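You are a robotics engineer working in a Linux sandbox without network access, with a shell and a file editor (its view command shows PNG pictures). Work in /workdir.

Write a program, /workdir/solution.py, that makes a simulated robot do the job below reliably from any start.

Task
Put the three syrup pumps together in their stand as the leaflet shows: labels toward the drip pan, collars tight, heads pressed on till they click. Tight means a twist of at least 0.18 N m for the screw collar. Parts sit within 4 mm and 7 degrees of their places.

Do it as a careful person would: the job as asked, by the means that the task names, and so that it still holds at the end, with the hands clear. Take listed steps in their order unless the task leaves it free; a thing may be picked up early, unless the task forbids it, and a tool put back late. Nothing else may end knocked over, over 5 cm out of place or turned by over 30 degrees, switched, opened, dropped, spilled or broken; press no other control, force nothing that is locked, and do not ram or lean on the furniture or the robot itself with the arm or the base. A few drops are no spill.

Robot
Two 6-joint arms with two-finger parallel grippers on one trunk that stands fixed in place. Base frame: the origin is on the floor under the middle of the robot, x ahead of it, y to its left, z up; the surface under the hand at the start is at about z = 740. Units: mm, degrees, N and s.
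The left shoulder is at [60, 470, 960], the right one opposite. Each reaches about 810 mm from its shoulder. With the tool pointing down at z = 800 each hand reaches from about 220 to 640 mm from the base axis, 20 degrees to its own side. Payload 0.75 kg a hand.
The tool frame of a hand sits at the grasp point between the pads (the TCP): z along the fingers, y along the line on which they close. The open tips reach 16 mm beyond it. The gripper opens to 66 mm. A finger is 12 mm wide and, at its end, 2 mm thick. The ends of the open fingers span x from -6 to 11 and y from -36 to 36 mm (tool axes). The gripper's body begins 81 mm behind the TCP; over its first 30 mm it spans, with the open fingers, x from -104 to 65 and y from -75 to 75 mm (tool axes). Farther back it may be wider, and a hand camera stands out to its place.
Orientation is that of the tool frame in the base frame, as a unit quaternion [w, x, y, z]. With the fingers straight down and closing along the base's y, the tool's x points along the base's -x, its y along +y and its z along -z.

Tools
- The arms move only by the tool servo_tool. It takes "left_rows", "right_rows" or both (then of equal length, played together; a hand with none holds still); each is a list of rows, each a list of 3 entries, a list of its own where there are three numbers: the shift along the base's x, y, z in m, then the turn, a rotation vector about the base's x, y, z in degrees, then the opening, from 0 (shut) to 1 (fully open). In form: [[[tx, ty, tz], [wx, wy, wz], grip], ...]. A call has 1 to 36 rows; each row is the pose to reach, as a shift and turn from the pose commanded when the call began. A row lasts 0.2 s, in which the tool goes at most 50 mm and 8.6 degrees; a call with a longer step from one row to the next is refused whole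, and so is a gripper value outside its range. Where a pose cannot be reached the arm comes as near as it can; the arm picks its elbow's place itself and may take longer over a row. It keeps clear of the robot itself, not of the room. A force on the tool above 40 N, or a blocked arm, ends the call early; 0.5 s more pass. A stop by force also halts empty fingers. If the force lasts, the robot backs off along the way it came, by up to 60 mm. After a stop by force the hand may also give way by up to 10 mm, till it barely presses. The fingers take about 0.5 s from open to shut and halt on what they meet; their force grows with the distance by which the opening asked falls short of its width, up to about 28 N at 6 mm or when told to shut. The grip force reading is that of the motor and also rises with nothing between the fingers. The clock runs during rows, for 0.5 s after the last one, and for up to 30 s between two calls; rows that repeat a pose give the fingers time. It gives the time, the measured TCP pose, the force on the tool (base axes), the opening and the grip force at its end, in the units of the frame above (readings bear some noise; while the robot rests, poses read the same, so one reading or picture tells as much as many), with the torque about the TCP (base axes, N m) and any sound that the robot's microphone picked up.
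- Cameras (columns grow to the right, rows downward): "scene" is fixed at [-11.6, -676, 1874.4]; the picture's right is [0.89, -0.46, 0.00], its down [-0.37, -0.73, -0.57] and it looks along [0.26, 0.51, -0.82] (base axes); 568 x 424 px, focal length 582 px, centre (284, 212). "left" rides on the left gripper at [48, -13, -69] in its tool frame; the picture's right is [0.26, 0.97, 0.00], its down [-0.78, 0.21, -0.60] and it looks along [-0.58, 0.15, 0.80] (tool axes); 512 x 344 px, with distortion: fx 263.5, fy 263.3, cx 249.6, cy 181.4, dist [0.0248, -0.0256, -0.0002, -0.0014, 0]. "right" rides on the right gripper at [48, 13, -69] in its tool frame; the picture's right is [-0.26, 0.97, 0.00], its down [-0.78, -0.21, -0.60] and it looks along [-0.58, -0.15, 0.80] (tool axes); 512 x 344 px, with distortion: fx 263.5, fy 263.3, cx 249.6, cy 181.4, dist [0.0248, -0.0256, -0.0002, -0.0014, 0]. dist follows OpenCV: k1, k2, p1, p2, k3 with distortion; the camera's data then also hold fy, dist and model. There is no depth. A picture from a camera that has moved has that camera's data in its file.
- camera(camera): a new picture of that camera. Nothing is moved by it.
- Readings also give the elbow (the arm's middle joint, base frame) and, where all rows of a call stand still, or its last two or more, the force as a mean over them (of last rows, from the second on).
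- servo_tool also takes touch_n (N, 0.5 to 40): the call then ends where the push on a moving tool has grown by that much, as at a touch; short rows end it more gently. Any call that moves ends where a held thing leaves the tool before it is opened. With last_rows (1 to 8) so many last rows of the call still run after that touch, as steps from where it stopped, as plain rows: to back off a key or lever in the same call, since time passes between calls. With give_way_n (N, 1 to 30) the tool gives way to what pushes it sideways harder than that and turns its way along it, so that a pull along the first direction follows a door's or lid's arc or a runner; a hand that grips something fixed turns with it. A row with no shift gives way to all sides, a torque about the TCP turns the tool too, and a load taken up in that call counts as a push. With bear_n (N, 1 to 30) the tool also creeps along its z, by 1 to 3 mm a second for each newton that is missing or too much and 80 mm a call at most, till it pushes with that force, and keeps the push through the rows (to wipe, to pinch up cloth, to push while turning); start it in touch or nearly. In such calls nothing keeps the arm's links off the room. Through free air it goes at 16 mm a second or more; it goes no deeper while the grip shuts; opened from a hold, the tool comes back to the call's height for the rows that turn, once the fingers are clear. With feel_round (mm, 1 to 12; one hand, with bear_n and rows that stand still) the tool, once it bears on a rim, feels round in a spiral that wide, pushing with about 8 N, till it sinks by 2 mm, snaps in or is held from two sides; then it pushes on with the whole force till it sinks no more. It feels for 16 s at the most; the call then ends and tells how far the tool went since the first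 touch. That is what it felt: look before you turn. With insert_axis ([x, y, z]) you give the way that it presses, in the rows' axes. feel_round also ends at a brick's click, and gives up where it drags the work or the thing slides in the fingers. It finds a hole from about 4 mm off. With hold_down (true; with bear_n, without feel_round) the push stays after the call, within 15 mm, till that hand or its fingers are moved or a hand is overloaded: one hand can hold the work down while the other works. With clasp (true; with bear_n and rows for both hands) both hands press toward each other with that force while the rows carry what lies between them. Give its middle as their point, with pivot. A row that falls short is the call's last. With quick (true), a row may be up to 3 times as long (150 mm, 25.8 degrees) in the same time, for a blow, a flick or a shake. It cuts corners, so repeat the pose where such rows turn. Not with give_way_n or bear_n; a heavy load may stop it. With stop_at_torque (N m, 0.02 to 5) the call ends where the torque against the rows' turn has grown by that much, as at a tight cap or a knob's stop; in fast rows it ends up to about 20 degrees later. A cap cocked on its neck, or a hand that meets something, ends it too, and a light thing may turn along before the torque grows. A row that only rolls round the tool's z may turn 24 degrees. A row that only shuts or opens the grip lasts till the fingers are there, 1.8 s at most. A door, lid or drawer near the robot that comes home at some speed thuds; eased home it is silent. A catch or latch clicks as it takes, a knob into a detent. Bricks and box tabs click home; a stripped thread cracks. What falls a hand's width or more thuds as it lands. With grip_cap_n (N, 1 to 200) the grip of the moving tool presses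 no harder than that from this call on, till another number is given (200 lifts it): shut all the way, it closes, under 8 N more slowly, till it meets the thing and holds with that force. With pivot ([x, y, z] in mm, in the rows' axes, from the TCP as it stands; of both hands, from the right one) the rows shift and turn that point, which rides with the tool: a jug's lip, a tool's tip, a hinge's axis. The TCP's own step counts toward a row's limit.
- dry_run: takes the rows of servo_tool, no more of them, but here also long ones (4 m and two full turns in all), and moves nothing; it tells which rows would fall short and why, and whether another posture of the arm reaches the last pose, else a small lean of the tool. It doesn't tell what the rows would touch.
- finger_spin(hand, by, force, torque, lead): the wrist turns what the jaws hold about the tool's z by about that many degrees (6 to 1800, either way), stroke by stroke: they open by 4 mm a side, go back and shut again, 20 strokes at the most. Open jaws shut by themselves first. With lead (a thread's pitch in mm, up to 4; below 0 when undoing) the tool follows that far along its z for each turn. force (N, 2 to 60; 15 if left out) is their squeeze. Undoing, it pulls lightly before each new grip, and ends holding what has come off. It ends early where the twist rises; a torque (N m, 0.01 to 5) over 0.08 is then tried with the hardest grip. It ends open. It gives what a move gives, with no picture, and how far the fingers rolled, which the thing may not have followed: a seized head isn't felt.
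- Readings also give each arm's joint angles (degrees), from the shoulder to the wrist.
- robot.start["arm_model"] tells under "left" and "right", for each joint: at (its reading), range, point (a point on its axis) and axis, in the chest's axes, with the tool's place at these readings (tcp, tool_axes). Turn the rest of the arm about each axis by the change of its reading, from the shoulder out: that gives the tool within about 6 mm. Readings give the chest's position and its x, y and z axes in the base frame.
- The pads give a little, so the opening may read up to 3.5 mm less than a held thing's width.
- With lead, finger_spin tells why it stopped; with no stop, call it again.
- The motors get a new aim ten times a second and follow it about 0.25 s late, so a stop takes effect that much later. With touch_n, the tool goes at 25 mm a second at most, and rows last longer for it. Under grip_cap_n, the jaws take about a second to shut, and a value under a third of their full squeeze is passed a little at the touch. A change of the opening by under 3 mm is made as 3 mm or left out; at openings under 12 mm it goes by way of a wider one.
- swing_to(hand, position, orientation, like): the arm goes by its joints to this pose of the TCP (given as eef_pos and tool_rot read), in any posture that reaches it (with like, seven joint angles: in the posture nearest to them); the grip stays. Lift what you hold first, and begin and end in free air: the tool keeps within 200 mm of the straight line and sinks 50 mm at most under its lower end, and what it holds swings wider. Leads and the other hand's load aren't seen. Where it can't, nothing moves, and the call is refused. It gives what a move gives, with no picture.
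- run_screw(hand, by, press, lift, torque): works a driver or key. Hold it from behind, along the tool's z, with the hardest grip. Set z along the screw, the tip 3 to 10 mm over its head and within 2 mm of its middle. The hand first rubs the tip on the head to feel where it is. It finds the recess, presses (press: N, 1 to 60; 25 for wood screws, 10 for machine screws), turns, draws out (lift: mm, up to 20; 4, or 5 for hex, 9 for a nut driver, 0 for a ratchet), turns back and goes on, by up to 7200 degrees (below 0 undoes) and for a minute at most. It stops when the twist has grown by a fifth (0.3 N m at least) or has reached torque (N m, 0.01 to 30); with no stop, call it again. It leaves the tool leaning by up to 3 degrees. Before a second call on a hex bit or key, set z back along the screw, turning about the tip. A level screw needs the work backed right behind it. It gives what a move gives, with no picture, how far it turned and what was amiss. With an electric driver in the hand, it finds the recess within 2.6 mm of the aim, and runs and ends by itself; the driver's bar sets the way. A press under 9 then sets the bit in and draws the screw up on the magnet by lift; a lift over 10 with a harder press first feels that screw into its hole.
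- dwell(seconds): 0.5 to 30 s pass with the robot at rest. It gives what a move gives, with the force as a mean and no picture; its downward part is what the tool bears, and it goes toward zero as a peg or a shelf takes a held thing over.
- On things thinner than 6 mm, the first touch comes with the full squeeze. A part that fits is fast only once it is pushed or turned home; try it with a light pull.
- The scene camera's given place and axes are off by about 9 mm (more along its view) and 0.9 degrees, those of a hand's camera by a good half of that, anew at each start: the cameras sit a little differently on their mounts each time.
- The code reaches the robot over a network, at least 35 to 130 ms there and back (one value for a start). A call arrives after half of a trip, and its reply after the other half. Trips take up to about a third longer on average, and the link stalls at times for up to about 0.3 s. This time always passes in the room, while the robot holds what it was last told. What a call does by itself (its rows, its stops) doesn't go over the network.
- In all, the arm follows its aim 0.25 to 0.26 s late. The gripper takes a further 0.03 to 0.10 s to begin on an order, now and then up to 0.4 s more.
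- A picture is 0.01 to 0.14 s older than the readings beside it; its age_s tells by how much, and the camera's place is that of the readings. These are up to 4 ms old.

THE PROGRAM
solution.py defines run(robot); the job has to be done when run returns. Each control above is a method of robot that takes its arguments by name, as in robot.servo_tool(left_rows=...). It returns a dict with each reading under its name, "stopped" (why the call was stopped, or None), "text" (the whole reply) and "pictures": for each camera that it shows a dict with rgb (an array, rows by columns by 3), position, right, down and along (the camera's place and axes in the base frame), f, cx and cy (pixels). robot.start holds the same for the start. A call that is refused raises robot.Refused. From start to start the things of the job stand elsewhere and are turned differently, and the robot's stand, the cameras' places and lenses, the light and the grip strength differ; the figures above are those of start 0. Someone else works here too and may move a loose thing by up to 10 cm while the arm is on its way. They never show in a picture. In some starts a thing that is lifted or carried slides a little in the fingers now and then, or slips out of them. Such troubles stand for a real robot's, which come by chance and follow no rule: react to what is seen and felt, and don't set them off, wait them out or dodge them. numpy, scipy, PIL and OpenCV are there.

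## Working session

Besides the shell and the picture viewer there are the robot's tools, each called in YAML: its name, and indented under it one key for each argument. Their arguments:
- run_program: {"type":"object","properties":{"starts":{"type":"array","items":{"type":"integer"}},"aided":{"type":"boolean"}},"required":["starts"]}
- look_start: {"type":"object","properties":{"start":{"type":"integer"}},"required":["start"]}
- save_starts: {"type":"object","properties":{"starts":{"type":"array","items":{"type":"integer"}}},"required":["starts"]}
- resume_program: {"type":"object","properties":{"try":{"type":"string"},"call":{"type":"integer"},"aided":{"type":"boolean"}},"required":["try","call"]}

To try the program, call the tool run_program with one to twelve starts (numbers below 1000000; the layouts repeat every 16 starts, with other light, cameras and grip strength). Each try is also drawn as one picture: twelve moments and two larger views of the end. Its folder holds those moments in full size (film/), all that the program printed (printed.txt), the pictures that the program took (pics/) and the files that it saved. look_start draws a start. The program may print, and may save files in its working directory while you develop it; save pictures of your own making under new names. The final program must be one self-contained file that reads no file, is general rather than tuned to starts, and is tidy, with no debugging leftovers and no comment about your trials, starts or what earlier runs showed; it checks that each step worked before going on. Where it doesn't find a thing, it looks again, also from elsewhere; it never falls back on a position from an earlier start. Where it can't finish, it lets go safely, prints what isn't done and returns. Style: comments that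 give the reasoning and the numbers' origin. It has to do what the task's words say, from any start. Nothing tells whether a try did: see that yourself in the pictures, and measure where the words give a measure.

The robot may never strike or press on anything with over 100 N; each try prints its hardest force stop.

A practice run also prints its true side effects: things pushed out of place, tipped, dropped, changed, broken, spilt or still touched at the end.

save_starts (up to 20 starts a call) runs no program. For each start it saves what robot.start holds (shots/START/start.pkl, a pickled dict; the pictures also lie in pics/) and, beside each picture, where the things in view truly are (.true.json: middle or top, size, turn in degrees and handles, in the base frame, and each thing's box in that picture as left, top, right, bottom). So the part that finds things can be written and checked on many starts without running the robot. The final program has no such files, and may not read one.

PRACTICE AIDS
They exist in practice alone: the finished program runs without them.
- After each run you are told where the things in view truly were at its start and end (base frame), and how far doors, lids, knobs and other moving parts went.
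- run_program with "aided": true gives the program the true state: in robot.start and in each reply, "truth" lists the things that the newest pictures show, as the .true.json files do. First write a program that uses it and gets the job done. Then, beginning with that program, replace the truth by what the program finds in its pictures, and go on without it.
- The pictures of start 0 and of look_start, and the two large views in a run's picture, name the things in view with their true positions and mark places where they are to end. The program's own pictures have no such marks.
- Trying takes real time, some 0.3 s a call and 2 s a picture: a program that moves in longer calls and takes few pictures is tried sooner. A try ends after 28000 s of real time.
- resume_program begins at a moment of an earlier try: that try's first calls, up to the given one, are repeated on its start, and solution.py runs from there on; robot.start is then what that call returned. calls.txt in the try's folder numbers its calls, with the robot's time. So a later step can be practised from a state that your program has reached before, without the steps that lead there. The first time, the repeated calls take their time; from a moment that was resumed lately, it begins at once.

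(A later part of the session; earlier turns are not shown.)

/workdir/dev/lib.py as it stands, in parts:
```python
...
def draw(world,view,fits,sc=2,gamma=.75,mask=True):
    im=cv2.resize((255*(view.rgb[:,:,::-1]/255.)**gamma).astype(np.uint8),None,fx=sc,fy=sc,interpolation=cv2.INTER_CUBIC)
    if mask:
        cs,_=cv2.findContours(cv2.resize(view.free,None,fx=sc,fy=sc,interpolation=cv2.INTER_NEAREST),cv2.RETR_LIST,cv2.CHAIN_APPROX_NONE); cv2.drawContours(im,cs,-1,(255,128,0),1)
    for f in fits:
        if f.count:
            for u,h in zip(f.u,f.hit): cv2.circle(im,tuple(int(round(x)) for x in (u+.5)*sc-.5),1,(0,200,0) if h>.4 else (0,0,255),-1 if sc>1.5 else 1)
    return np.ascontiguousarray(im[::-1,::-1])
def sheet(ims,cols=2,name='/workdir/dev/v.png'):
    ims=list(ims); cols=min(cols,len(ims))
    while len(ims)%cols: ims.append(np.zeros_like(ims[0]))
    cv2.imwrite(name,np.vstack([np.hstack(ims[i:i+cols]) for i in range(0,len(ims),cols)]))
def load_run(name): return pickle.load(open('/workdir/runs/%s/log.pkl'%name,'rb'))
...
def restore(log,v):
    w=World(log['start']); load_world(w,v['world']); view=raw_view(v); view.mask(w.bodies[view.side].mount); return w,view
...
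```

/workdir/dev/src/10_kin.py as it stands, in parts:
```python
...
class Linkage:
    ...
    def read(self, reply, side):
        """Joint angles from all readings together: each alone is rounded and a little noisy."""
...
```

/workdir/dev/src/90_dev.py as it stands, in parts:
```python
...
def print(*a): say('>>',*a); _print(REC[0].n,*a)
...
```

```bash
cd /workdir/dev; cat src/76_stand.py src/80_job.py src/90_dev.py
```

```text
# --------------------------------------------------------------------------------------
# Bringing the stand within reach
# --------------------------------------------------------------------------------------
def plate_gaps(poses, points):
    """Seen from above, the least distance from the stand's plate at each pose to some points."""
    local = np.einsum('nbi,nij->nbj', points[None] - poses[:, None, :3, 3], poses[:, :3, :3])
    over = np.abs(local[..., :2]) - SHAPES['stand'].high[:2]
    return (norm(np.maximum(over, 0)) + np.minimum(over.max(-1), 0)).min(1)


def slid(pose, moves):
    """The pose shifted by x and y and turned about its own z, for each of some moves (x, y, turn)."""
    return shifted(pose @ spin(2, moves[:, 2]), moves * [1, 1, 0])


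class StandMover(Handler):
    """A collar can only be turned by an upright hand, which reaches some 560 mm from its shoulder.

    The stand is loose, so it is slid over the board till every pocket is that near to one of the arms.
    """

    def best_slide(self):
        """The cheapest move of the stand, which may be none, and the things that are in its way."""
        stand = self.stand
        moves = lattice(np.arange(-180, 181, 15), np.arange(-240, 241, 15), np.arange(-90, 91, 15)).astype(float)
        poses = slid(stand.pose, moves)
        cost = (norm(moves[:, :2]) + 2 * np.abs(moves[:, 2])) / 120 + 1.5 * moves.any(1)
        # It has to stand firm, with its middle well on the board and the bottles' weight hardly past the edge.
        corners = np.c_[lattice([-120, 120], [-70, 70], [0]), np.ones(4)]
        pockets = np.c_[POCKETS, np.zeros(3), np.ones(3)]
        on_board = inv(self.board.pose) @ poses
        cost += np.maximum(np.abs(on_board[:, 0] @ corners.T).max(1) - 150, 0) / 40
        cost[moves.any(1) & ((np.abs(on_board[:, 0, 3]) > 105) | (np.abs(on_board[:, 0] @ pockets.T).max(1) > 160))] = np.inf
        reach = np.array([norm(np.swapaxes(poses[:, :2] @ pockets.T, 1, 2) - arm.links.shoulder[:2]) for arm in self.arms])
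        cost += np.where(reach.min(0) < 566, (np.maximum(reach.min(0) - 525, 0) / 25) ** 2, np.inf).sum(1)
        # Bottles come from one side and the small parts from the other, so a leaning hand of either is to reach.
        cost += .5 * np.minimum((np.maximum(reach - 600, 0) / 50) ** 2, DETOUR).sum((0, 2))
        some = np.argsort(cost)[:700]
        moves, poses, cost = moves[some], poses[some], cost[some]
        # Pan and heads are held one way only, so it matters which way the hand has to lean.
        for kind, places in (('pan', [(*PAN_PLACE, FLOOR)]), ('head', [(x, y, FLOOR + HEAD_ON) for x, y in POCKETS])):
            holds, lying = GRIPS[kind].holds, np.mean([thing.middle for thing in self.world.all(kind)], 0)
            holds = holds[tilt_of(holds) > 130]
            nearest = min(self.arms, key=lambda arm: norm(arm.links.shoulder - lying))
            for place in places:
                cost += .6 * np.min([effort(arm.body, (poses @ frame(place))[:, None] @ holds).min(1) +
                                     DETOUR * (arm is not nearest) for arm in self.arms], 0)
        in_way = {}
        for thing in self.world.in_place():
            if thing.kind not in ('stand', 'board') and not thing.base:
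                points = app(thing.pose, thing.shape.skin[::len(thing.shape.skin) // 50 + 1])
                gaps = np.array([plate_gaps(slid(stand.pose, moves * share), points) for share in (0, .2, .4, .6, .8, 1)])
                in_way[thing] = gaps.min(0) < np.minimum(12, gaps[0] - 1)
                crowding = np.clip(1 - gaps[-1] / (70 if thing.kind == 'rack' else 35), 0, 1)
                cost += np.where(in_way[thing], np.inf if thing.kind == 'rack' else 3, 1.5 * crowding)
        best = cost.argmin()
        return moves[best] * np.isfinite(cost[best]), [thing for thing in in_way if in_way[thing][best]]

    def filled(self, pose):
        """What will stand in the pockets in the end, as obstacles."""
        parts = (('bottle', 0), ('collar', COLLAR_TIGHT), ('head', HEAD_ON))
        return [(SHAPES[kind], pose @ frame((x, y, FLOOR + z))) for x, y in POCKETS for kind, z in parts]

    def hemmed_in(self):
        """The loose parts that the hands could hardly get at any more once the stand is filled."""
        def cost(thing, extra=()):
            return (self.costs(thing, thing.pose, extra=extra) + GRIPS[thing.kind].costs).min()
        parts = [thing for thing in self.world.in_place() if thing.kind in FITTINGS and not thing.base]
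        return [thing for thing in parts if cost(thing, self.filled(self.stand.pose)) > cost(thing) + 3.5]

    def clear_away(self, thing, move):
        way = slid(self.stand.pose, np.outer(np.linspace(0, 1, 6), move))
        places = self.free_poses(thing, RESTS[thing.kind][:1], [(self.stand.shape, pose) for pose in way])
        places = [place for place in places if self.costs(thing, place, extra=self.filled(way[-1])).min() < 2.5]
        cost, arm, grip, target = self.plan(thing, places, HOVER) if places else [np.inf] * 4
        if not np.isfinite(cost):
            raise Trouble(f'the {thing.name} cannot be cleared away')
        self.pick_up(arm, thing, grip)
        self.put_down(arm, places[target] if np.ndim(target) == 0 else target)

    def slide(self, move):
        """Pinch a pocket's wall and slide the stand as much of the way as that hold allows."""
        stand, grips, shares = self.stand, GRIPS['stand'], np.linspace(0, 1, 9)
        way = slid(stand.pose, np.outer(shares, move))
        costs = np.array([self.costs(stand, pose) for pose in way])
        rolls = np.stack([arm.body.solve(way[:, None] @ grips.holds)[..., 5] for arm in self.arms], 1)
        costs[1:][np.abs(np.diff(rolls, axis=0)) > 90] = np.inf
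        costs = (np.maximum.accumulate(costs) + grips.costs + 8 * (1 - shares[:, None, None]))[1:]
        if not np.isfinite(costs).any():
            raise Trouble('the stand is out of reach')
        last, side, grip = np.unravel_index(costs.argmin(), costs.shape)
        arm, move, start = self.arms[side], move * shares[last + 1], stand.pose
        self.take(arm, stand, grip)
        try:
            rows = int(max(norm(move[:2]) / 5, abs(move[2]) / 2)) + 2
            way = slid(start, np.outer(np.r_[0, np.linspace(0, 1, rows), 1], move))
            # The stand weighs about 13 N. Bearing half of that keeps within the payload and halves the friction.
            arm.follow(arm.body.solve(way @ inv(stand.pose)), force=-6.5)
        finally:
            self.let_go(arm)
            stand.pose, stand.firm = upright(*stand.pose[:2, 3], BOARD, yaw_of(stand.pose)), True
        if not self.inspect(stand):
            self.seek(stand)


# --------------------------------------------------------------------------------------
# The job
# --------------------------------------------------------------------------------------
# The task asks for 0.18 N m; the rest is for the reading's noise. The pads slip from about 0.35 on.
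TIGHT = .25
# A part counts as seated well inside the task's 4 mm and 7 degrees: sideways, up, tilt, turn.
SITTING = np.array([3., 2.3, 3.5, 4.])


class Job(StandMover):
    def __init__(self, robot):
        super().__init__(robot)
        self.undone = []

    def persist(self, step, things, tries=8):
        """Repeat a step till it says that it is done; after a mishap, find out first where things are."""
        for _ in range(tries):
            try:
                self.regain(things)
                if step():
                    return
            except Trouble as trouble:
                print('trying again:', trouble)
                self.withdraw()
                for thing in things + [self.stand]:
                    thing.misses += 2 * (not thing.holder and (not thing.base or thing.base.kind == 'rack'))
        raise Trouble('no try worked')

    def withdraw(self):
        """Get the hands out of whatever they were doing."""
        for arm in self.arms:
            try:
                thing = arm.held
                if thing and (arm.width < arm.grasp - min(4, .6 * arm.grasp) or 'left the tool' in str(arm.reply['stopped'])):
                    self.world.lose(thing)
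                    arm.held = None
                if not arm.held:
                    arm.set_fingers(arm.width + 14)
                if not arm.parked:
                    arm.follow(np.linspace(arm.body.q, self.lifted(arm, arm.pose(), HOVER), 8)[1:])
                    arm.opening = arm.opening if arm.held else OPEN
            except Trouble as trouble:
                print('while withdrawing:', trouble)

    def regain(self, needed):
        """Look after the loose things that pictures have missed, and seek the lost ones that are needed."""
        for thing in self.world.things:
            loose = thing.kind != 'board' and not thing.holder and (not thing.base or thing in needed)
            if loose and not thing.lost and thing.misses >= 2 and not self.inspect(thing):
                print(f'the {thing.name} has been moved')
                self.seek(thing)
            elif thing.lost and (thing in needed or thing is self.stand):
                self.seek(thing)

    def place_stand(self):
        move, in_way = self.best_slide()
        if move.any() and not in_way:
            self.slide(move)
            return False
        in_way = in_way or self.hemmed_in()
        if in_way:
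            self.clear_away(in_way[0], move)
        return not in_way

    def misfit(self, thing, base, seat):
        """How far a thing is from a seat: sideways, up, tilt and turn."""
        there = inv(base.pose @ seat) @ thing.pose
        return np.array([norm(there[:2, 3]), abs(there[2, 3]), tilt_of(there), abs(yaw_of(there)) * (not thing.shape.round)])

    def sits(self, thing, base, seats):
        """Whether a thing is seen on one of its seats; from then on its place is tied to its base's."""
        seat = min(seats, key=lambda seat: self.misfit(thing, base, seat)[3])
        if thing.lost or thing.holder or (self.misfit(thing, base, seat) > SITTING).any():
            return False
        thing.base = base
        if thing.shape.round:
            seat = frame(seat[:3, 3])
            thing.pose = thing.pose @ spin(2, -yaw_of(inv(base.pose) @ thing.pose))
        self.world.pin(thing, base.pose @ seat, {'grate': (3, 3, .3, .3, .3, 2), 'head': (.4, .4, .5, .5, .5, 5)}.get(thing.kind, PLAY))
        return True

    def fit(self, things, base, seats):
        """Put one of some like things on one of its seats; gives that thing."""
        failures = []

        def step():
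            thing = next((t for t in things if t.holder), None) or min(things, key=lambda t: norm(t.middle - base.middle))
            if thing.kind == 'bottle' and not thing.holder:
                self.find_label(thing)
            if self.sits(thing, base, seats):
                return True
            if thing.kind == 'head' and thing.base is base and (self.misfit(thing, base, seats[0])[:3] < SITTING[:3]).all():
                self.turn_spout(thing, base.pose @ seats[0])
            else:
                self.bring(thing, base, seats, failures)
            return False

        self.persist(step, things, 10)
        return next(thing for thing in things if thing.base is base)

    def bring(self, thing, base, seats, failures):
        """One move toward a seat: all the way, or to a place from which the thing can be taken better."""
        goals, rise = [base.pose @ seat for seat in seats], FITTINGS[thing.kind][0] + 20
        if thing.holder:
            arm = next(arm for arm in self.arms if arm.held is thing)
            costs = [self.usable(arm, inv(thing.pose)[None], np.array([arm.width + 14]), goal, rise, thing)[0] for goal in goals]
            failures.append(thing)
            if not np.isfinite(costs).any() or len(failures) % 2 == 0:
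                return self.put_aside(arm)
            target = np.argmin(costs)
        else:
            cost, arm, grip, target = self.plan(thing, goals, rise)
            if not np.isfinite(cost):
                raise Trouble(f'the {thing.name} is out of reach')
            self.pick_up(arm, thing, grip)
            if np.ndim(target):
                return self.put_down(arm, target)
        self.insert(arm, base, seats[target])
        try:
            if thing.kind == 'head':
                self.press(arm, base, seats[target])
        finally:
            self.let_go(arm, base, seats[target])
        self.world.loosen(base, [.5, .5, 0, 0, 0, .5])
        if not self.inspect(thing):
            self.seek(thing)

    def press(self, arm, pump, seat):
        """Push the head down ever harder till it clicks, which takes about 13 N."""
        q = arm.body.solve(raised(arm.pose(), -self.height(arm.held, pump, seat)))
        for force in range(8, 33, 4):
            arm.follow([q] * 3, force=[force - 4, force - 2, force])
            if 'heard' in arm.reply['text'] or self.height(arm.held, pump, seat) < .5:
                return

    def turn_spout(self, head, goal):
        """A head that has clicked on is never lifted, only turned on its stem."""
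        pump = head.base
        costs = self.costs(head, head.pose) + self.costs(head, goal) + GRIPS['head'].costs
        if not np.isfinite(costs).any():
            raise Trouble('the head is out of reach')
        side, grip = np.unravel_index(costs.argmin(), costs.shape)
        arm = self.arms[side]
        self.take(arm, head, grip)
        try:
            self.watch_load(arm)
            there = self.world.where(head)
            arm.glide(self.tool_for(arm, there @ spin(2, yaw_of(inv(there) @ goal))), 2., learn=False)
        finally:
            self.let_go(arm, pump)
        self.inspect(head)

    def tighten(self, collar, bottle):
        """Turn the collar by the last joint alone, stroke by stroke; it takes about two turns."""
        # The pads reach down to the foot of the loose collar, so they still have it when it has sunk.
        hold = inv(collar.pose) @ bottle.pose @ frame(UP * (COLLAR_LOOSE + 15)) @ spin(1, 180)
        arm = min(self.arms, key=lambda arm: norm((arm.links.shoulder - collar.middle)[:2]))
        hold = hold @ spin(2, -160 - arm.body.solve(collar.pose @ hold)[5])
        if not np.isfinite(strain(arm.body, collar.pose @ hold)):
            raise Trouble('the collar is out of reach')
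        self.reach_for(arm, collar, hold, 50, .8)
        arm.roll(9, 3)
        friction, tight = arm.twist(), False
        for _ in range(6):
            arm.set_fingers(0)
            if abs(arm.width - 36) > 4:
                raise Trouble('the fingers did not close on the collar')
            tight = self.stroke(arm, friction)
            arm.set_fingers(50)
            if tight:
                break
            arm.roll(-160 - arm.aim[5], 16)
        arm.glide(raised(arm.pose(), HOVER), 8)
        arm.opening = OPEN
        self.world.put(collar, bottle.pose @ frame(UP * (COLLAR_TIGHT + 2)), [.7, .7, 3, 1, 1, .01], base=bottle)
        self.world.loosen(bottle, [.7, .7, 0, 0, 0, 2])
        self.world.loosen(self.stand, [1, 1, 0, 0, 0, 1])
        return self.inspect(collar) and self.sits(collar, bottle, [frame(UP * COLLAR_TIGHT)]) and tight

    def stroke(self, arm, friction):
        """One stroke of the wrist: briskly while the collar runs free, then by degrees till it is tight."""
        while arm.aim[5] < 146:
            arm.roll(min(105, 148 - arm.aim[5]), 3, stop_at_torque=.12)
            if arm.reply['stopped'] or arm.twist() > friction + .07:
                twists = []
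                while len(twists) < 4 or twists[-1] > .07:
                    arm.roll(1.5, 1.5)
                    twists.append(arm.twist() - friction)
                    if twists[-1] > TIGHT or len(twists) == 14:
                        print('twist', np.round(friction, 2), np.round(twists, 2))
                        return np.mean(twists[-4:]) > .2 or twists[-1] > TIGHT
        return False

    def assemble(self):
        """The leaflet's six steps."""
        world, stand = self.world, self.stand
        self.undone = ['stand', 'bottles', 'pan and grate', 'pumps', 'collars', 'heads']
        self.survey()
        self.persist(self.place_stand, [], 12)
        self.undone.pop(0)

        bottles = [world.all(name)[0] for name in SYRUPS]
        pockets = {bottle: frame((x, y, FLOOR)) for bottle, (x, y) in zip(bottles, POCKETS)}
        # The farthest pocket first, so that the hand never has to lean over a finished one.
        bottles.sort(key=lambda bottle: (stand.pose @ pockets[bottle])[1, 3])
        for bottle in bottles:
            self.fit([bottle], stand, [pockets[bottle]])
        self.undone.pop(0)

        pan = self.fit(world.all('pan'), stand, [upright(*PAN_PLACE, FLOOR, turn) for turn in (0, 180)])
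        self.fit(world.all('grate'), pan, [upright(0, 0, 1, turn) for turn in (0, 180)])
        self.undone.pop(0)

        def spare(kind):
            return [thing for thing in world.all(kind) if thing not in world.load_of(stand)]

        bottles.reverse()
        pumps = [self.fit(spare('pump'), bottle, [upright(0, 0, NECK - FLANGE, turn) for turn in AROUND[::2]])
                 for bottle in bottles]
        self.undone.pop(0)

        for bottle in bottles:
            collar = self.fit(spare('collar'), bottle, [upright(0, 0, COLLAR_LOOSE, turn) for turn in AROUND[::2]])
            self.persist(lambda: self.tighten(collar, bottle), [], 4)
        self.undone.pop(0)

        for pump in pumps:
            self.fit(spare('head'), pump, [frame(UP * (HEAD_ON - NECK + FLANGE))])
        self.undone.pop(0)

    def finish(self):
        for arm in self.arms:
            if arm.held:
                self.put_aside(arm)
            self.park(arm)


def run(robot):
    job = Job(robot)
    try:
        job.assemble()
    except Trouble as trouble:
        print(f'gave up ({trouble}); not done:', ', '.join(job.undone))
    job.finish()
import pickle, time as _time, traceback, functools
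np.set_printoptions(precision=2, suppress=True, linewidth=170)
KIND={'pump stand':'stand','drip pan':'pan','drip grate':'grate','screw collar':'collar','pump head':'head','pump':'pump','pump drainer':'rack','maple work board':'board'}
class Recorder:
    def __init__(s,robot): s._r=robot; s.start=s.start0=robot.start; s.Refused=robot.Refused; s.n=0; s.truth=[robot.start.get('truth',[])]; s.calls=[]
    def __getattr__(s,name):
        f=getattr(s._r,name)
        def call(**k):
            r=f(**k); s.n+=1
            if name=='camera': s.truth.append(r.get('truth',[]))
            else:
                s.calls.append((s.n,name,{a:b for a,b in k.items() if 'rows' not in a},{a:b for a,b in r.items() if a not in('pictures','truth')}))
                h=[l for l in r['text'].split('\n') if 'heard' in l]
                if h or (r.get('stopped') and 'torque grew' not in r['stopped']): say('  !!',h,r.get('stopped'))
            return r
        return call
LOG=[]; SENT=[]; REC=[None]; TRACE=[]; DEPTH=[0]; _print=print
def say(*a): TRACE.append('%4d '%REC[0].n+' '*DEPTH[0]+' '.join(str(x) for x in a))
def print(*a): say('>>',*a); _print(REC[0].n,*a)
def snapshot(w):
    return dict(P=w.P.astype(np.float32),wood=dict(w.wood),bodies={h:dict(errors=b.errors.copy(),q=b.q.copy(),seen_at=b.seen_at.copy(),nominal=b.nominal.copy()) for h,b in w.bodies.items()},
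        things=[dict(name=t.name,pose=t.pose.copy(),holder=t.holder,lost=t.lost,misses=t.misses,firm=t.firm,faces=t.faces.copy(),base=w.things.index(t.base) if t.base else None) for t in w.things])
def load_world(w,s):
    for x,t in zip(w.things,s['things']):
        vars(x).update({k:(v.copy() if hasattr(v,'copy') else v) for k,v in t.items()}); x.base=None if t['base'] is None else w.things[t['base']]
    w.P=s['P'].astype(float); w.P=(w.P+w.P.T)/2+1e-8*np.eye(len(w.P)); w.wood=s['wood']
    for h,b in s['bodies'].items(): vars(w.bodies[h]).update({k:v.copy() for k,v in b.items()})
_snap=Observer.snap
def snap(s,arm):
    v=_snap(s,arm); v.i=len(LOG)
    LOG.append(dict(n=s.robot.n,world=snapshot(s.world),side=v.side,q=v.q,width=v.width,K=v.K,png=cv2.imencode('.png',v.rgb)[1],truth=s.robot.truth[-1])); return v
Observer.snap=snap
_see=World.see
def see(w,view,things=None):
    live=len(w.wood) and view.i==len(LOG)-1
    if live: LOG[view.i]['world']=snapshot(w)
    f=_see(w,view,things)
    if live: say('  see',view.i,view.side[0],' '.join('%s%d%s:%.2f%s'%(t.name[:4],w.things.index(t),'*'*bool(t.holder),x.grade,'' if x.good else '?') for t,x in f.items() if t.kind!='board' and (x.scale.mean()>1.3 or t.holder or (not x.good and t.misses))))
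    return f
World.see=see
_send=Arm.send
def send(s,aims,**k):
    try: _send(s,aims,**k)
    finally: SENT.append((s.robot.n,s.side,aims[-1].copy(),s.body.q.copy(),s.width,s.reply[s.side+'_force'],s.reply[s.side+'_moment'],s.reply['stopped']))
Arm.send=send
def show(x):
    if isinstance(x,Thing): return '%s%d'%(x.name,(x.slot.start-42)//6)
    if isinstance(x,Arm): return x.side
    if isinstance(x,np.ndarray) and x.shape==(4,4): return '<%d %d %d y%d t%d>'%(*x[:3,3],yaw_of(x),tilt_of(x))
    if isinstance(x,(list,tuple)): return '['+' '.join(show(y) for y in x[:4])+']' if len(x)<=4 else '[%d]'%len(x)
    if isinstance(x,(float,np.floating)): return '%.2f'%x
    if callable(x): return ''
    return str(x)
def traced(cls,name,brief=False):
    f=getattr(cls,name)
    def g(s,*a,**k):
        if not brief: say(name,*[show(x) for x in a])
        DEPTH[0]+=1
        try: r=f(s,*a,**k)
        finally: DEPTH[0]-=1
        if brief: say(name,*[show(x) for x in a[:1]],'->',show(r))
        elif r is not None: say(' ->',show(r))
        return r
    setattr(cls,name,g)
for n in 'inspect seek discover find_label take let_go put_down put_aside insert slide clear_away tighten press turn_spout withdraw fit reach_for'.split(): traced(Job,n)
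for n in 'plan best_slide height hemmed_in'.split(): traced(Job,n,True)
traced(Arm,'settle',True)
_sits=Job.sits
def sits(s,thing,base,seats):
    m=min((s.misfit(thing,base,x) for x in seats),key=lambda m:m[3]); r=_sits(s,thing,base,seats)
    if m[0]<30: say('sits',show(thing),m,r,thing.faces if thing.kind=='bottle' else '')
    return r
Job.sits=sits
_measure=World.measure; _jg=joint_grade; JG=[]
def joint_grade(f): JG.append(_jg(f)); return JG[-1]
def measure(w,thing,views):
    JG.clear(); p=thing.pose; r=_measure(w,thing,views); say('measure',show(thing),np.array(JG),r,np.round(gap(thing.pose,p),1),'firm'*thing.firm); return r
World.measure=measure
_find=Search.find
def find(s,thing,heights):
    r=_find(s,thing,heights); say('find',thing.name,*['%.2f%s'%(g,show(p)) for g,p in r[:5]]); return r
Search.find=find
_persist=Job.persist
def persist(s,*a):
    checkpoint(s); return _persist(s,*a)
Job.persist=persist
CP={}
def checkpoint(H):
    w=H.world; s=snapshot(w); s['P']=w.P.copy()
    s['arms']=[{k:(w.things.index(v) if isinstance(v,Thing) else v.copy() if hasattr(v,'copy') else v) for k,v in vars(a).items() if k not in('robot','body','links','reply')} for a in H.arms]
    CP[H.robot.n]=s; say('checkpoint')
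def resume(robot,run,n):
    log=pickle.load(open('/workdir/runs/%s/log.pkl'%run,'rb')); s=log['cp'][n]
    robot.start=robot.start0=log['start']; robot.n=n; H=Job(robot); load_world(H.world,s)
    for arm,a in zip(H.arms,s['arms']): vars(arm).update(a); arm.held=None if a['held'] is None else H.world.things[a['held']]
    return H
_run=run
def dev_run(robot,job):
    rec=REC[0]=Recorder(robot)
    try: job(rec)
    except Exception: print(traceback.format_exc()[-700:])
    finally:
        pickle.dump(dict(views=LOG,sent=SENT,calls=rec.calls,start=dict(rec.start0),cp=CP),open('log.pkl','wb'))
        open('trace.txt','w').write('\n'.join(TRACE)+'\n'); _print('calls',rec.n,'pics',len(LOG),'cpu',round(_time.process_time()))
def run(robot): dev_run(robot,_run)
```

```bash
cd /workdir/dev; cat lib.py ed.py tr.sh cmp.py u2.py u11.py; ls ../runs | tail -12; ls ../runs/028_start6
```

```text
import pickle,glob,sys,time,json
for f in sorted(glob.glob('/workdir/dev/src/[0-8]*.py')): exec(compile(open(f).read(),f,'exec'))
np.set_printoptions(precision=2, suppress=True, linewidth=170)
KIND={'pump stand':'stand','drip pan':'pan','drip grate':'grate','screw collar':'collar','pump head':'head','pump':'pump','pump drainer':'rack','maple work board':'board'}
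def truth_items(L,st):
    th={}
    for l in [st]+L:
        for t in l.get('truth',[]): th[t['name'],tuple(t['centre'])]=t
    out=[]
    for t in th.values():
        k='bottle' if 'bottle' in t['name'] else KIND.get(t['name'])
        if k is None or t.get('tilt',0)>3: continue
        T=upright(*t['centre'][:2],t['foot_top_z'][0],t['yaw'])
        if k=='head': T=T@frame((0,20,0))
        if k=='board': T=raised(T@spin(2,90),10)
        out.append((k,T))
    return out
def draw(world,view,fits,sc=2,gamma=.75,mask=True):
    im=cv2.resize((255*(view.rgb[:,:,::-1]/255.)**gamma).astype(np.uint8),None,fx=sc,fy=sc,interpolation=cv2.INTER_CUBIC)
    if mask:
        cs,_=cv2.findContours(cv2.resize(view.free,None,fx=sc,fy=sc,interpolation=cv2.INTER_NEAREST),cv2.RETR_LIST,cv2.CHAIN_APPROX_NONE); cv2.drawContours(im,cs,-1,(255,128,0),1)
    for f in fits:
        if f.count:
            for u,h in zip(f.u,f.hit): cv2.circle(im,tuple(int(round(x)) for x in (u+.5)*sc-.5),1,(0,200,0) if h>.4 else (0,0,255),-1 if sc>1.5 else 1)
    return np.ascontiguousarray(im[::-1,::-1])
def sheet(ims,cols=2,name='/workdir/dev/v.png'):
    ims=list(ims); cols=min(cols,len(ims))
    while len(ims)%cols: ims.append(np.zeros_like(ims[0]))
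    cv2.imwrite(name,np.vstack([np.hstack(ims[i:i+cols]) for i in range(0,len(ims),cols)]))
def load_run(name): return pickle.load(open('/workdir/runs/%s/log.pkl'%name,'rb'))
def load_world(w,s):
    for x,t in zip(w.things,s['things']):
        vars(x).update({k:(v.copy() if hasattr(v,'copy') else v) for k,v in t.items()}); x.base=None if t['base'] is None else w.things[t['base']]
    w.P=s['P'].astype(float); w.P=(w.P+w.P.T)/2+1e-8*np.eye(len(w.P)); w.wood=s['wood']
    for h,b in s['bodies'].items(): vars(w.bodies[h]).update({k:v.copy() for k,v in b.items()})
def restore(log,v):
    w=World(log['start']); load_world(w,v['world']); view=raw_view(v); view.mask(w.bodies[view.side].mount); return w,view
SURVEY={s:('024_start%d' if s<8 else '025_start%d')%s for s in range(16) if s!=12}
def all_truth(log):
    th={}
    for l in [log['start'].get('truth',[])]+[v['truth'] for v in log['views']]:
        for t in l: th[t['name'],tuple(t.get('centre',()))]=t
    return list(th.values())
def raw_view(v):
    K=v['K']; return View(dict(rgb=cv2.imdecode(v['png'],1),f=K[0,0],fy=K[1,1],cx=K[0,2],cy=K[1,2]),v['side'],v['q'],v['width'])
class FakeRobot:
    def __init__(s,start): s.start=start
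def job_at(run,n):
    log=load_run(run); s=log['cp'][n]; H=Job(FakeRobot(log['start'])); load_world(H.world,s)
    for arm,a in zip(H.arms,s['arms']): vars(arm).update(a); arm.held=None if a['held'] is None else H.world.things[a['held']]
    return H
def sub(f,a,b,n=1):
    p='/workdir/dev/src/'+f; s=open(p).read(); assert s.count(a)>=1,(f,a); assert n!=1 or s.count(a)==1,(f,a,s.count(a)); open(p,'w').write(s.replace(a,b))
def between(f,a,b,new):
    p='/workdir/dev/src/'+f; s=open(p).read(); i=s.index(a); j=s.index(b,i) if b else len(s); open(p,'w').write(s[:i]+new+s[j:])
#!/bin/bash
# tr.sh RUN from to [all]
awk -v a=$2 -v b=$3 '$1>=a && $1<=b' /workdir/runs/$1/trace.txt | grep -vE "${4:-^$}" | grep -vE 'checkpoint|reach_for|^ *[0-9]+ +-> True|^ *[0-9]+ +inspect' | sed -E 's/ +/ /g' | cut -c1-150
# cmp.py RUN from,to [kinds]: estimate after each view against truth, both relative to the stand
exec(open('/workdir/dev/lib.py').read())
log=load_run(sys.argv[1]); V=log['views']; a,b=map(int,sys.argv[2].split(',')); kinds=sys.argv[3].split(',')
st=None
for i,v in enumerate(V[:b+1]):
    st=next((t for t in v['truth'] if t['name']=='pump stand'),st)
    if i<a: continue
    w,view=restore(log,v); f=w.see(view); S=upright(*st['centre'][:2],750,st['yaw']); out=[]
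    for t in w.things:
        if t in f and (t.name in kinds or t.kind in kinds):
            T=inv(w.things[0].pose)@w.where(t); c=app(T,t.shape.middle)
            c2=[(norm(app(inv(S),x['centre'])-c),x) for x in v['truth'] if (KIND.get(x['name'])==t.kind or t.name in x['name'])]
            if not c2: continue
            x=min(c2,key=lambda p:p[0])[1]; d=c-app(inv(S),x['centre'])
            out.append('%s%d%s g%.2f d%s yaw%+.0f tilt %.1f/%d %s'%(t.name,w.things.index(t),'*'*bool(t.holder),f[t].grade,np.round(d,1),wrap(yaw_of(T)-x['yaw']+st['yaw'],90),tilt_of(T),x['tilt'],np.round(np.degrees(T[:2,2]),1)))
    print(i,v['n'],view.side[0],' | '.join(out))
exec(open('/workdir/dev/lib.py').read())
log=load_run(sys.argv[1]); V=log['views']
if len(sys.argv)==2: print([(i,v['n']) for i,v in enumerate(V)]); sys.exit()
ims=[]
for i in map(int,sys.argv[2].split(',')):
    w,view=restore(log,V[i]); f=w.see(view)
    print(i,V[i]['n'],[(t.name,round(float(x.share),2),x.count) for t,x in f.items()])
    ims.append(draw(w,view,f.values(),float(sys.argv[3]) if len(sys.argv)>3 else 1.5))
sheet(ims)
# cross-section voting for the pan, from views where it truly stands flat
exec(open('/workdir/dev/lib.py').read())
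def strength(view,cam,pts,d):
    u=view.project(cam,pts); t=unit(view.project(cam,pts+.2*d)-u); n=t[:,::-1]*[1,-1]
    a=pick(view.logged,*(u+.6*n).T[:,:,None])[:,0]; b=pick(view.logged,*(u-.6*n).T[:,:,None])[:,0]
    return (a-b).mean(1)/1.2
ys=np.arange(-7,5.01,.2); zs=np.arange(-3,24.01,.2); acc={}
for r in ('028_start6','028_start7','028_start1','028_start0','026_start6'):
  log=load_run(r)
  for i,v in enumerate(log['views']):
    st=[t for t in v['truth'] if t['name']=='pump stand']; p=[t for t in v['truth'] if t['name']=='drip pan']
    if i<20 or not st or not p or p[0]['foot_top_z']!=[758,778]: continue
    w,view=restore(log,v); pan=w.things[3]
    if pan.holder or w.things[0].lost: continue
    f=w.see(view,[t for t in w.known() if t is not pan]); S=w.things[0]
    if S not in f or f[S].grade<.85: continue
    T=S.pose@frame((0,-36,8)); cam=w.camera(view)
    # allow the play in the frame
    fit=w.fit(view,pan.shape,T,[.7,.7,0,0,0,.4],pan,believed=False); T=nudge(T,fit.move*[1,1,0,0,0,1]); eye=app(inv(T),cam[:3,3])
    others=[(t.shape,w.where(t)) for t in w.known() if t is not pan and t.kind!='stand']
    for ax,half,L in ((1,23.3,80),(0,95,15)):
      for g in (-1,1):
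        along=np.zeros(3); along[1-ax]=1; out=np.zeros(3); out[ax]=g
        ss=np.linspace(-L,L,21); c=app(T,out*half+UP*10+ss[:,None]*along)
        ok=view.unhidden(cam,c,others)&view.unhidden(cam,c+UP*10,others)&(norm(c-cam[:3,3])<230)
        if ok.sum()<4: continue
        G=lattice(zs,ys,ss[ok]); pts=app(T,out*(half+G[:,1:2])+UP*G[:,:1]+G[:,2:]*along)
        s=np.concatenate([strength(view,cam,pts[k:k+30000],T[:3,:3]@along) for k in range(0,len(pts),30000)]).reshape(len(zs),len(ys),-1).mean(2)
        s=s**2/(s**2+.05**2); ang=np.degrees(np.arctan2(eye@out-half,eye[2]-10))
        key=(ax,'in' if ang<0 else 'out'); acc.setdefault(key,[]).append(s); 
        print(r,i,ax,g,round(ang),end=' | ')
ims=[]
for k in sorted(acc):
    m=np.mean(acc[k],0); im=cv2.applyColorMap(cv2.resize((255*m/m.max()).astype(np.uint8)[::-1],None,fx=6,fy=6,interpolation=cv2.INTER_NEAREST),cv2.COLORMAP_INFERNO)
    for y in range(-6,5,2): cv2.line(im,(int((y+7)*30+3),0),(int((y+7)*30+3),816),(255,255,255) if y==0 else (90,90,90),1)
    for z in range(0,24,2): cv2.line(im,(0,int((24-z)*30+3)),(366,int((24-z)*30+3)),(255,255,255) if z%10==0 else (90,90,90),1)
    cv2.putText(im,'%s %d'%(k,len(acc[k])),(5,20),0,.6,(0,255,0),2); ims.append(im)
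sheet(ims,4)
025_start14
025_start15
025_start8
025_start9
026_start0
026_start6
026_start7
027_start6
028_start0
028_start1
028_start6
028_start7
calls.txt
film
film.png
log.pkl
pics
printed.txt
solution.py
trace.txt
```

View /workdir/start0/pics/000_scene.png

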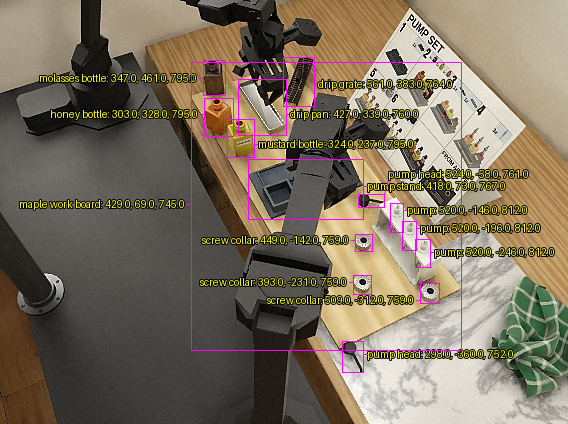

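```bash
cd /workdir/dev; ./tr.sh 028_start6 0 2000 'see|settle' | sed -n '/fit \[pan/,$p' | head -90
```

```text
 167 fit [pan3] stand0 [<0 -36 8 y0 t0> <0 -36 8 y180 t0>]
 167 plan pan3 -> [2.37 left 49 1]
 167 take left pan3 49
 178 insert left stand0 <0 -36 8 y180 t0>
 185 height pan3 -> -0.30
 186 height pan3 -> -0.29
 187 height pan3 -> -0.21
 188 height pan3 -> -0.06
 189 height pan3 -> -0.23
 190 height pan3 -> -0.06
 190 let_go left stand0 <0 -36 8 y180 t0>
 198 measure pan3 [1.02] True [-1.2 1.3 3.4 -1.2 1.7 -1.1] 
 198 sits pan3 [1.71 3.38 2.03 1.07] False 
 198 plan pan3 -> [1.98 left 49 1]
 198 take left pan3 49
 209 insert left stand0 <0 -36 8 y180 t0>
 216 height pan3 -> -0.15
 217 height pan3 -> -0.71
 218 height pan3 -> -0.06
 219 height pan3 -> -0.34
 220 height pan3 -> 0.15
 221 height pan3 -> -0.44
 221 let_go left stand0 <0 -36 8 y180 t0>
 229 measure pan3 [0.93 0.93] True [-0.4 0.3 3. -1.1 0.7 -0.8] 
 229 sits pan3 [0.52 3.04 1.27 0.84] False 
 229 plan pan3 -> [2.11 left 49 1]
 229 take left pan3 49
 240 insert left stand0 <0 -36 8 y180 t0>
 248 height pan3 -> 2.00
 249 height pan3 -> 2.00
 250 height pan3 -> 2.06
 251 height pan3 -> 2.21
 252 height pan3 -> 1.99
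 253 height pan3 -> 1.90
 253 let_go left stand0 <0 -36 8 y180 t0>
 261 measure pan3 [0.97] True [ 0.4 -4.1 3.6 -1. -1.1 -0.4] 
 261 sits pan3 [4.09 3.58 1.43 0.36] False 
 261 plan pan3 -> [2.22 left 49 1]
 261 take left pan3 49
 271 insert left stand0 <0 -36 8 y180 t0>
 282 height pan3 -> 0.90
 283 height pan3 -> 1.03
 284 height pan3 -> 0.77
 285 height pan3 -> 1.00
 286 height pan3 -> 1.00
 287 height pan3 -> 0.97
 287 let_go left stand0 <0 -36 8 y180 t0>
 295 measure pan3 [1.] True [-0.8 1.1 3.6 -1.3 2. -0.6] 
 295 sits pan3 [1.34 3.56 2.45 0.6 ] False 
 295 plan pan3 -> [1.97 left 49 1]
 295 take left pan3 49
 308 insert left stand0 <0 -36 8 y180 t0>
 319 height pan3 -> 1.59
 320 height pan3 -> 1.53
 321 height pan3 -> 1.44
 322 height pan3 -> 1.39
 323 height pan3 -> 1.53
 324 height pan3 -> 1.43
 324 let_go left stand0 <0 -36 8 y180 t0>
 332 measure pan3 [0.87 0.89] True [ 0.1 -0.9 4.5 -1.9 -0.6 -0.6] 
 332 sits pan3 [0.95 4.54 2.01 0.59] False 
 332 plan pan3 -> [2.05 left 49 1]
 332 take left pan3 49
 345 insert left stand0 <0 -36 8 y180 t0>
 351 height pan3 -> -0.60
 352 height pan3 -> -0.38
 353 height pan3 -> -0.54
 354 height pan3 -> -0.14
 355 height pan3 -> -0.52
 356 height pan3 -> -0.46
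 356 let_go left stand0 <0 -36 8 y180 t0>
 364 measure pan3 [0.93 0.96] True [-0.1 -0.1 2.9 -1.5 2. -0.7] 
 364 sits pan3 [0.15 2.85 2.5 0.68] False 
 364 plan pan3 -> [2.09 left 49 1]
 364 take left pan3 49
 374 insert left stand0 <0 -36 8 y180 t0>
 381 height pan3 -> 2.22
 382 height pan3 -> 2.28
 383 height pan3 -> 2.36
 384 height pan3 -> 2.48
 385 height pan3 -> 1.95
 386 height pan3 -> 2.01
 386 let_go left stand0 <0 -36 8 y180 t0>
 394 measure pan3 [0.98] True [ 0.2 -5. 3.1 -1.8 -2.1 0.3] 
 394 sits pan3 [5.04 3.14 2.74 0.28] False 
 394 plan pan3 -> [2.37 left 49 1]
 394 take left pan3 49
 404 insert left stand0 <0 -36 8 y180 t0>
 412 height pan3 -> -1.06
 413 height pan3 -> -0.79
```

View /workdir/dev/v.png

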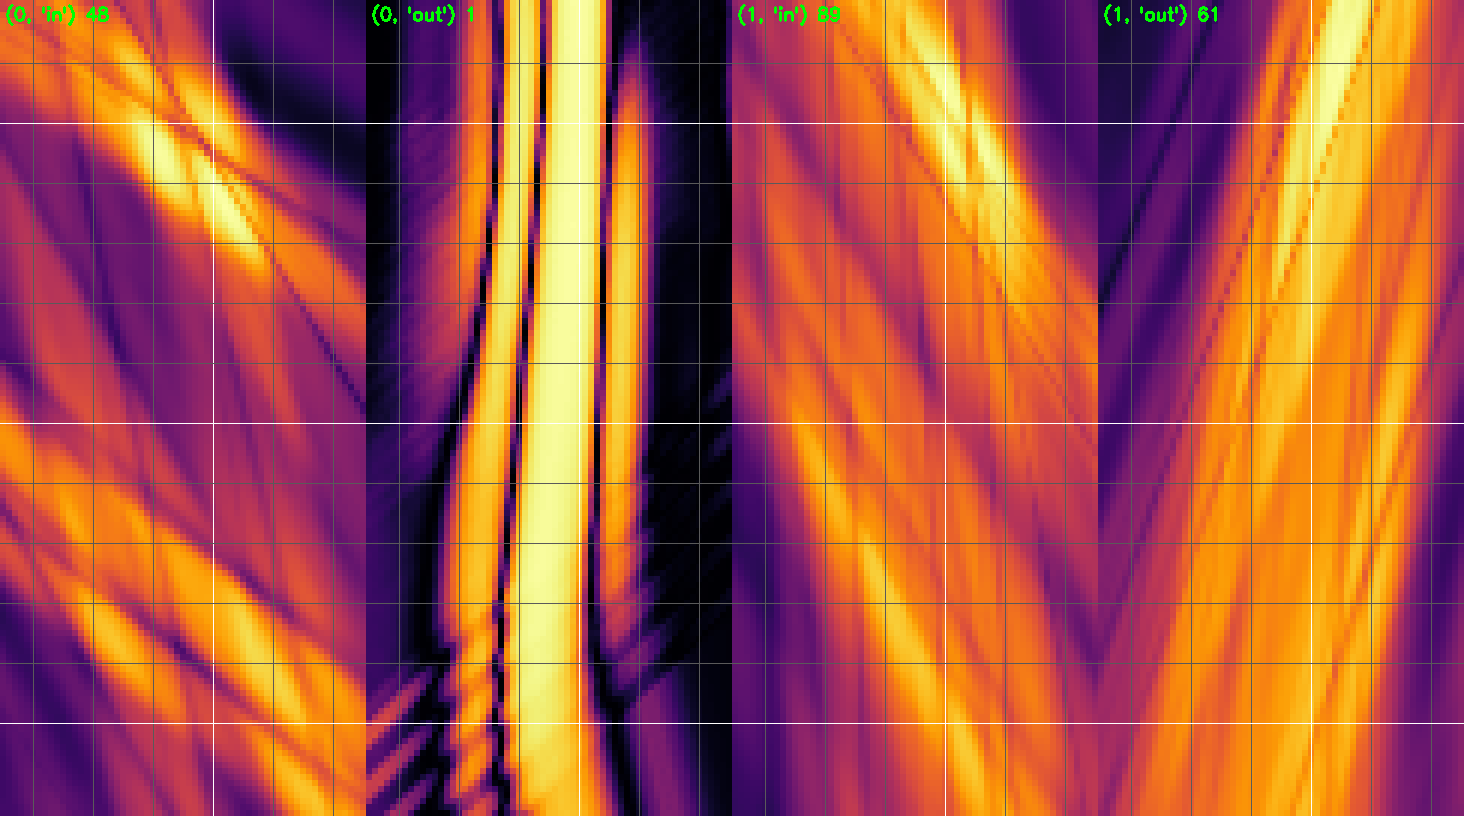

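```bash
cd /workdir/dev; python u2.py 028_start6 | tr ')' '\n' | awk -F'[(,]' '$3+0>=167 && $3+0<=262{printf "%s:%s ", $3,$4}' ; python - <<'E'
exec(open('/workdir/dev/lib.py').read())
log=load_run('028_start6'); V=log['views']
idx=[i for i,v in enumerate(V) if 170<=v['n']<=200]
print([(i,V[i]['n']) for i in idx])
for i in idx:
    print(i,[ (t['centre'],t['size'],t['foot_top_z'],t['tilt']) for t in V[i]['truth'] if t['name']=='drip pan'])
ims=[]
for i in idx[-4:]:
    w,view=restore(log,V[i]); ims.append(draw(w,view,[],1.6,gamma=1,mask=False))
sheet(ims)
E
```

```text
[(50, 171), (51, 178), (52, 180), (53, 182), (54, 195), (55, 198)]
50 [([423.0, 397.0, 760.0], [190.0, 48.0, 20.0], [750.0, 770.0], 0)]
51 [([420.0, 398.0, 788.0], [190.0, 48.0, 20.0], [778.0, 799.0], 1)]
52 [([308.0, 43.0, 794.0], [190.0, 48.0, 20.0], [782.0, 806.0], 1)]
53 [([307.0, 45.0, 781.0], [190.0, 48.0, 20.0], [771.0, 792.0], 1)]
54 [([308.0, 44.0, 768.0], [190.0, 48.0, 20.0], [758.0, 778.0], 0)]
55 [([308.0, 44.0, 768.0], [190.0, 48.0, 20.0], [758.0, 778.0], 0)]
```

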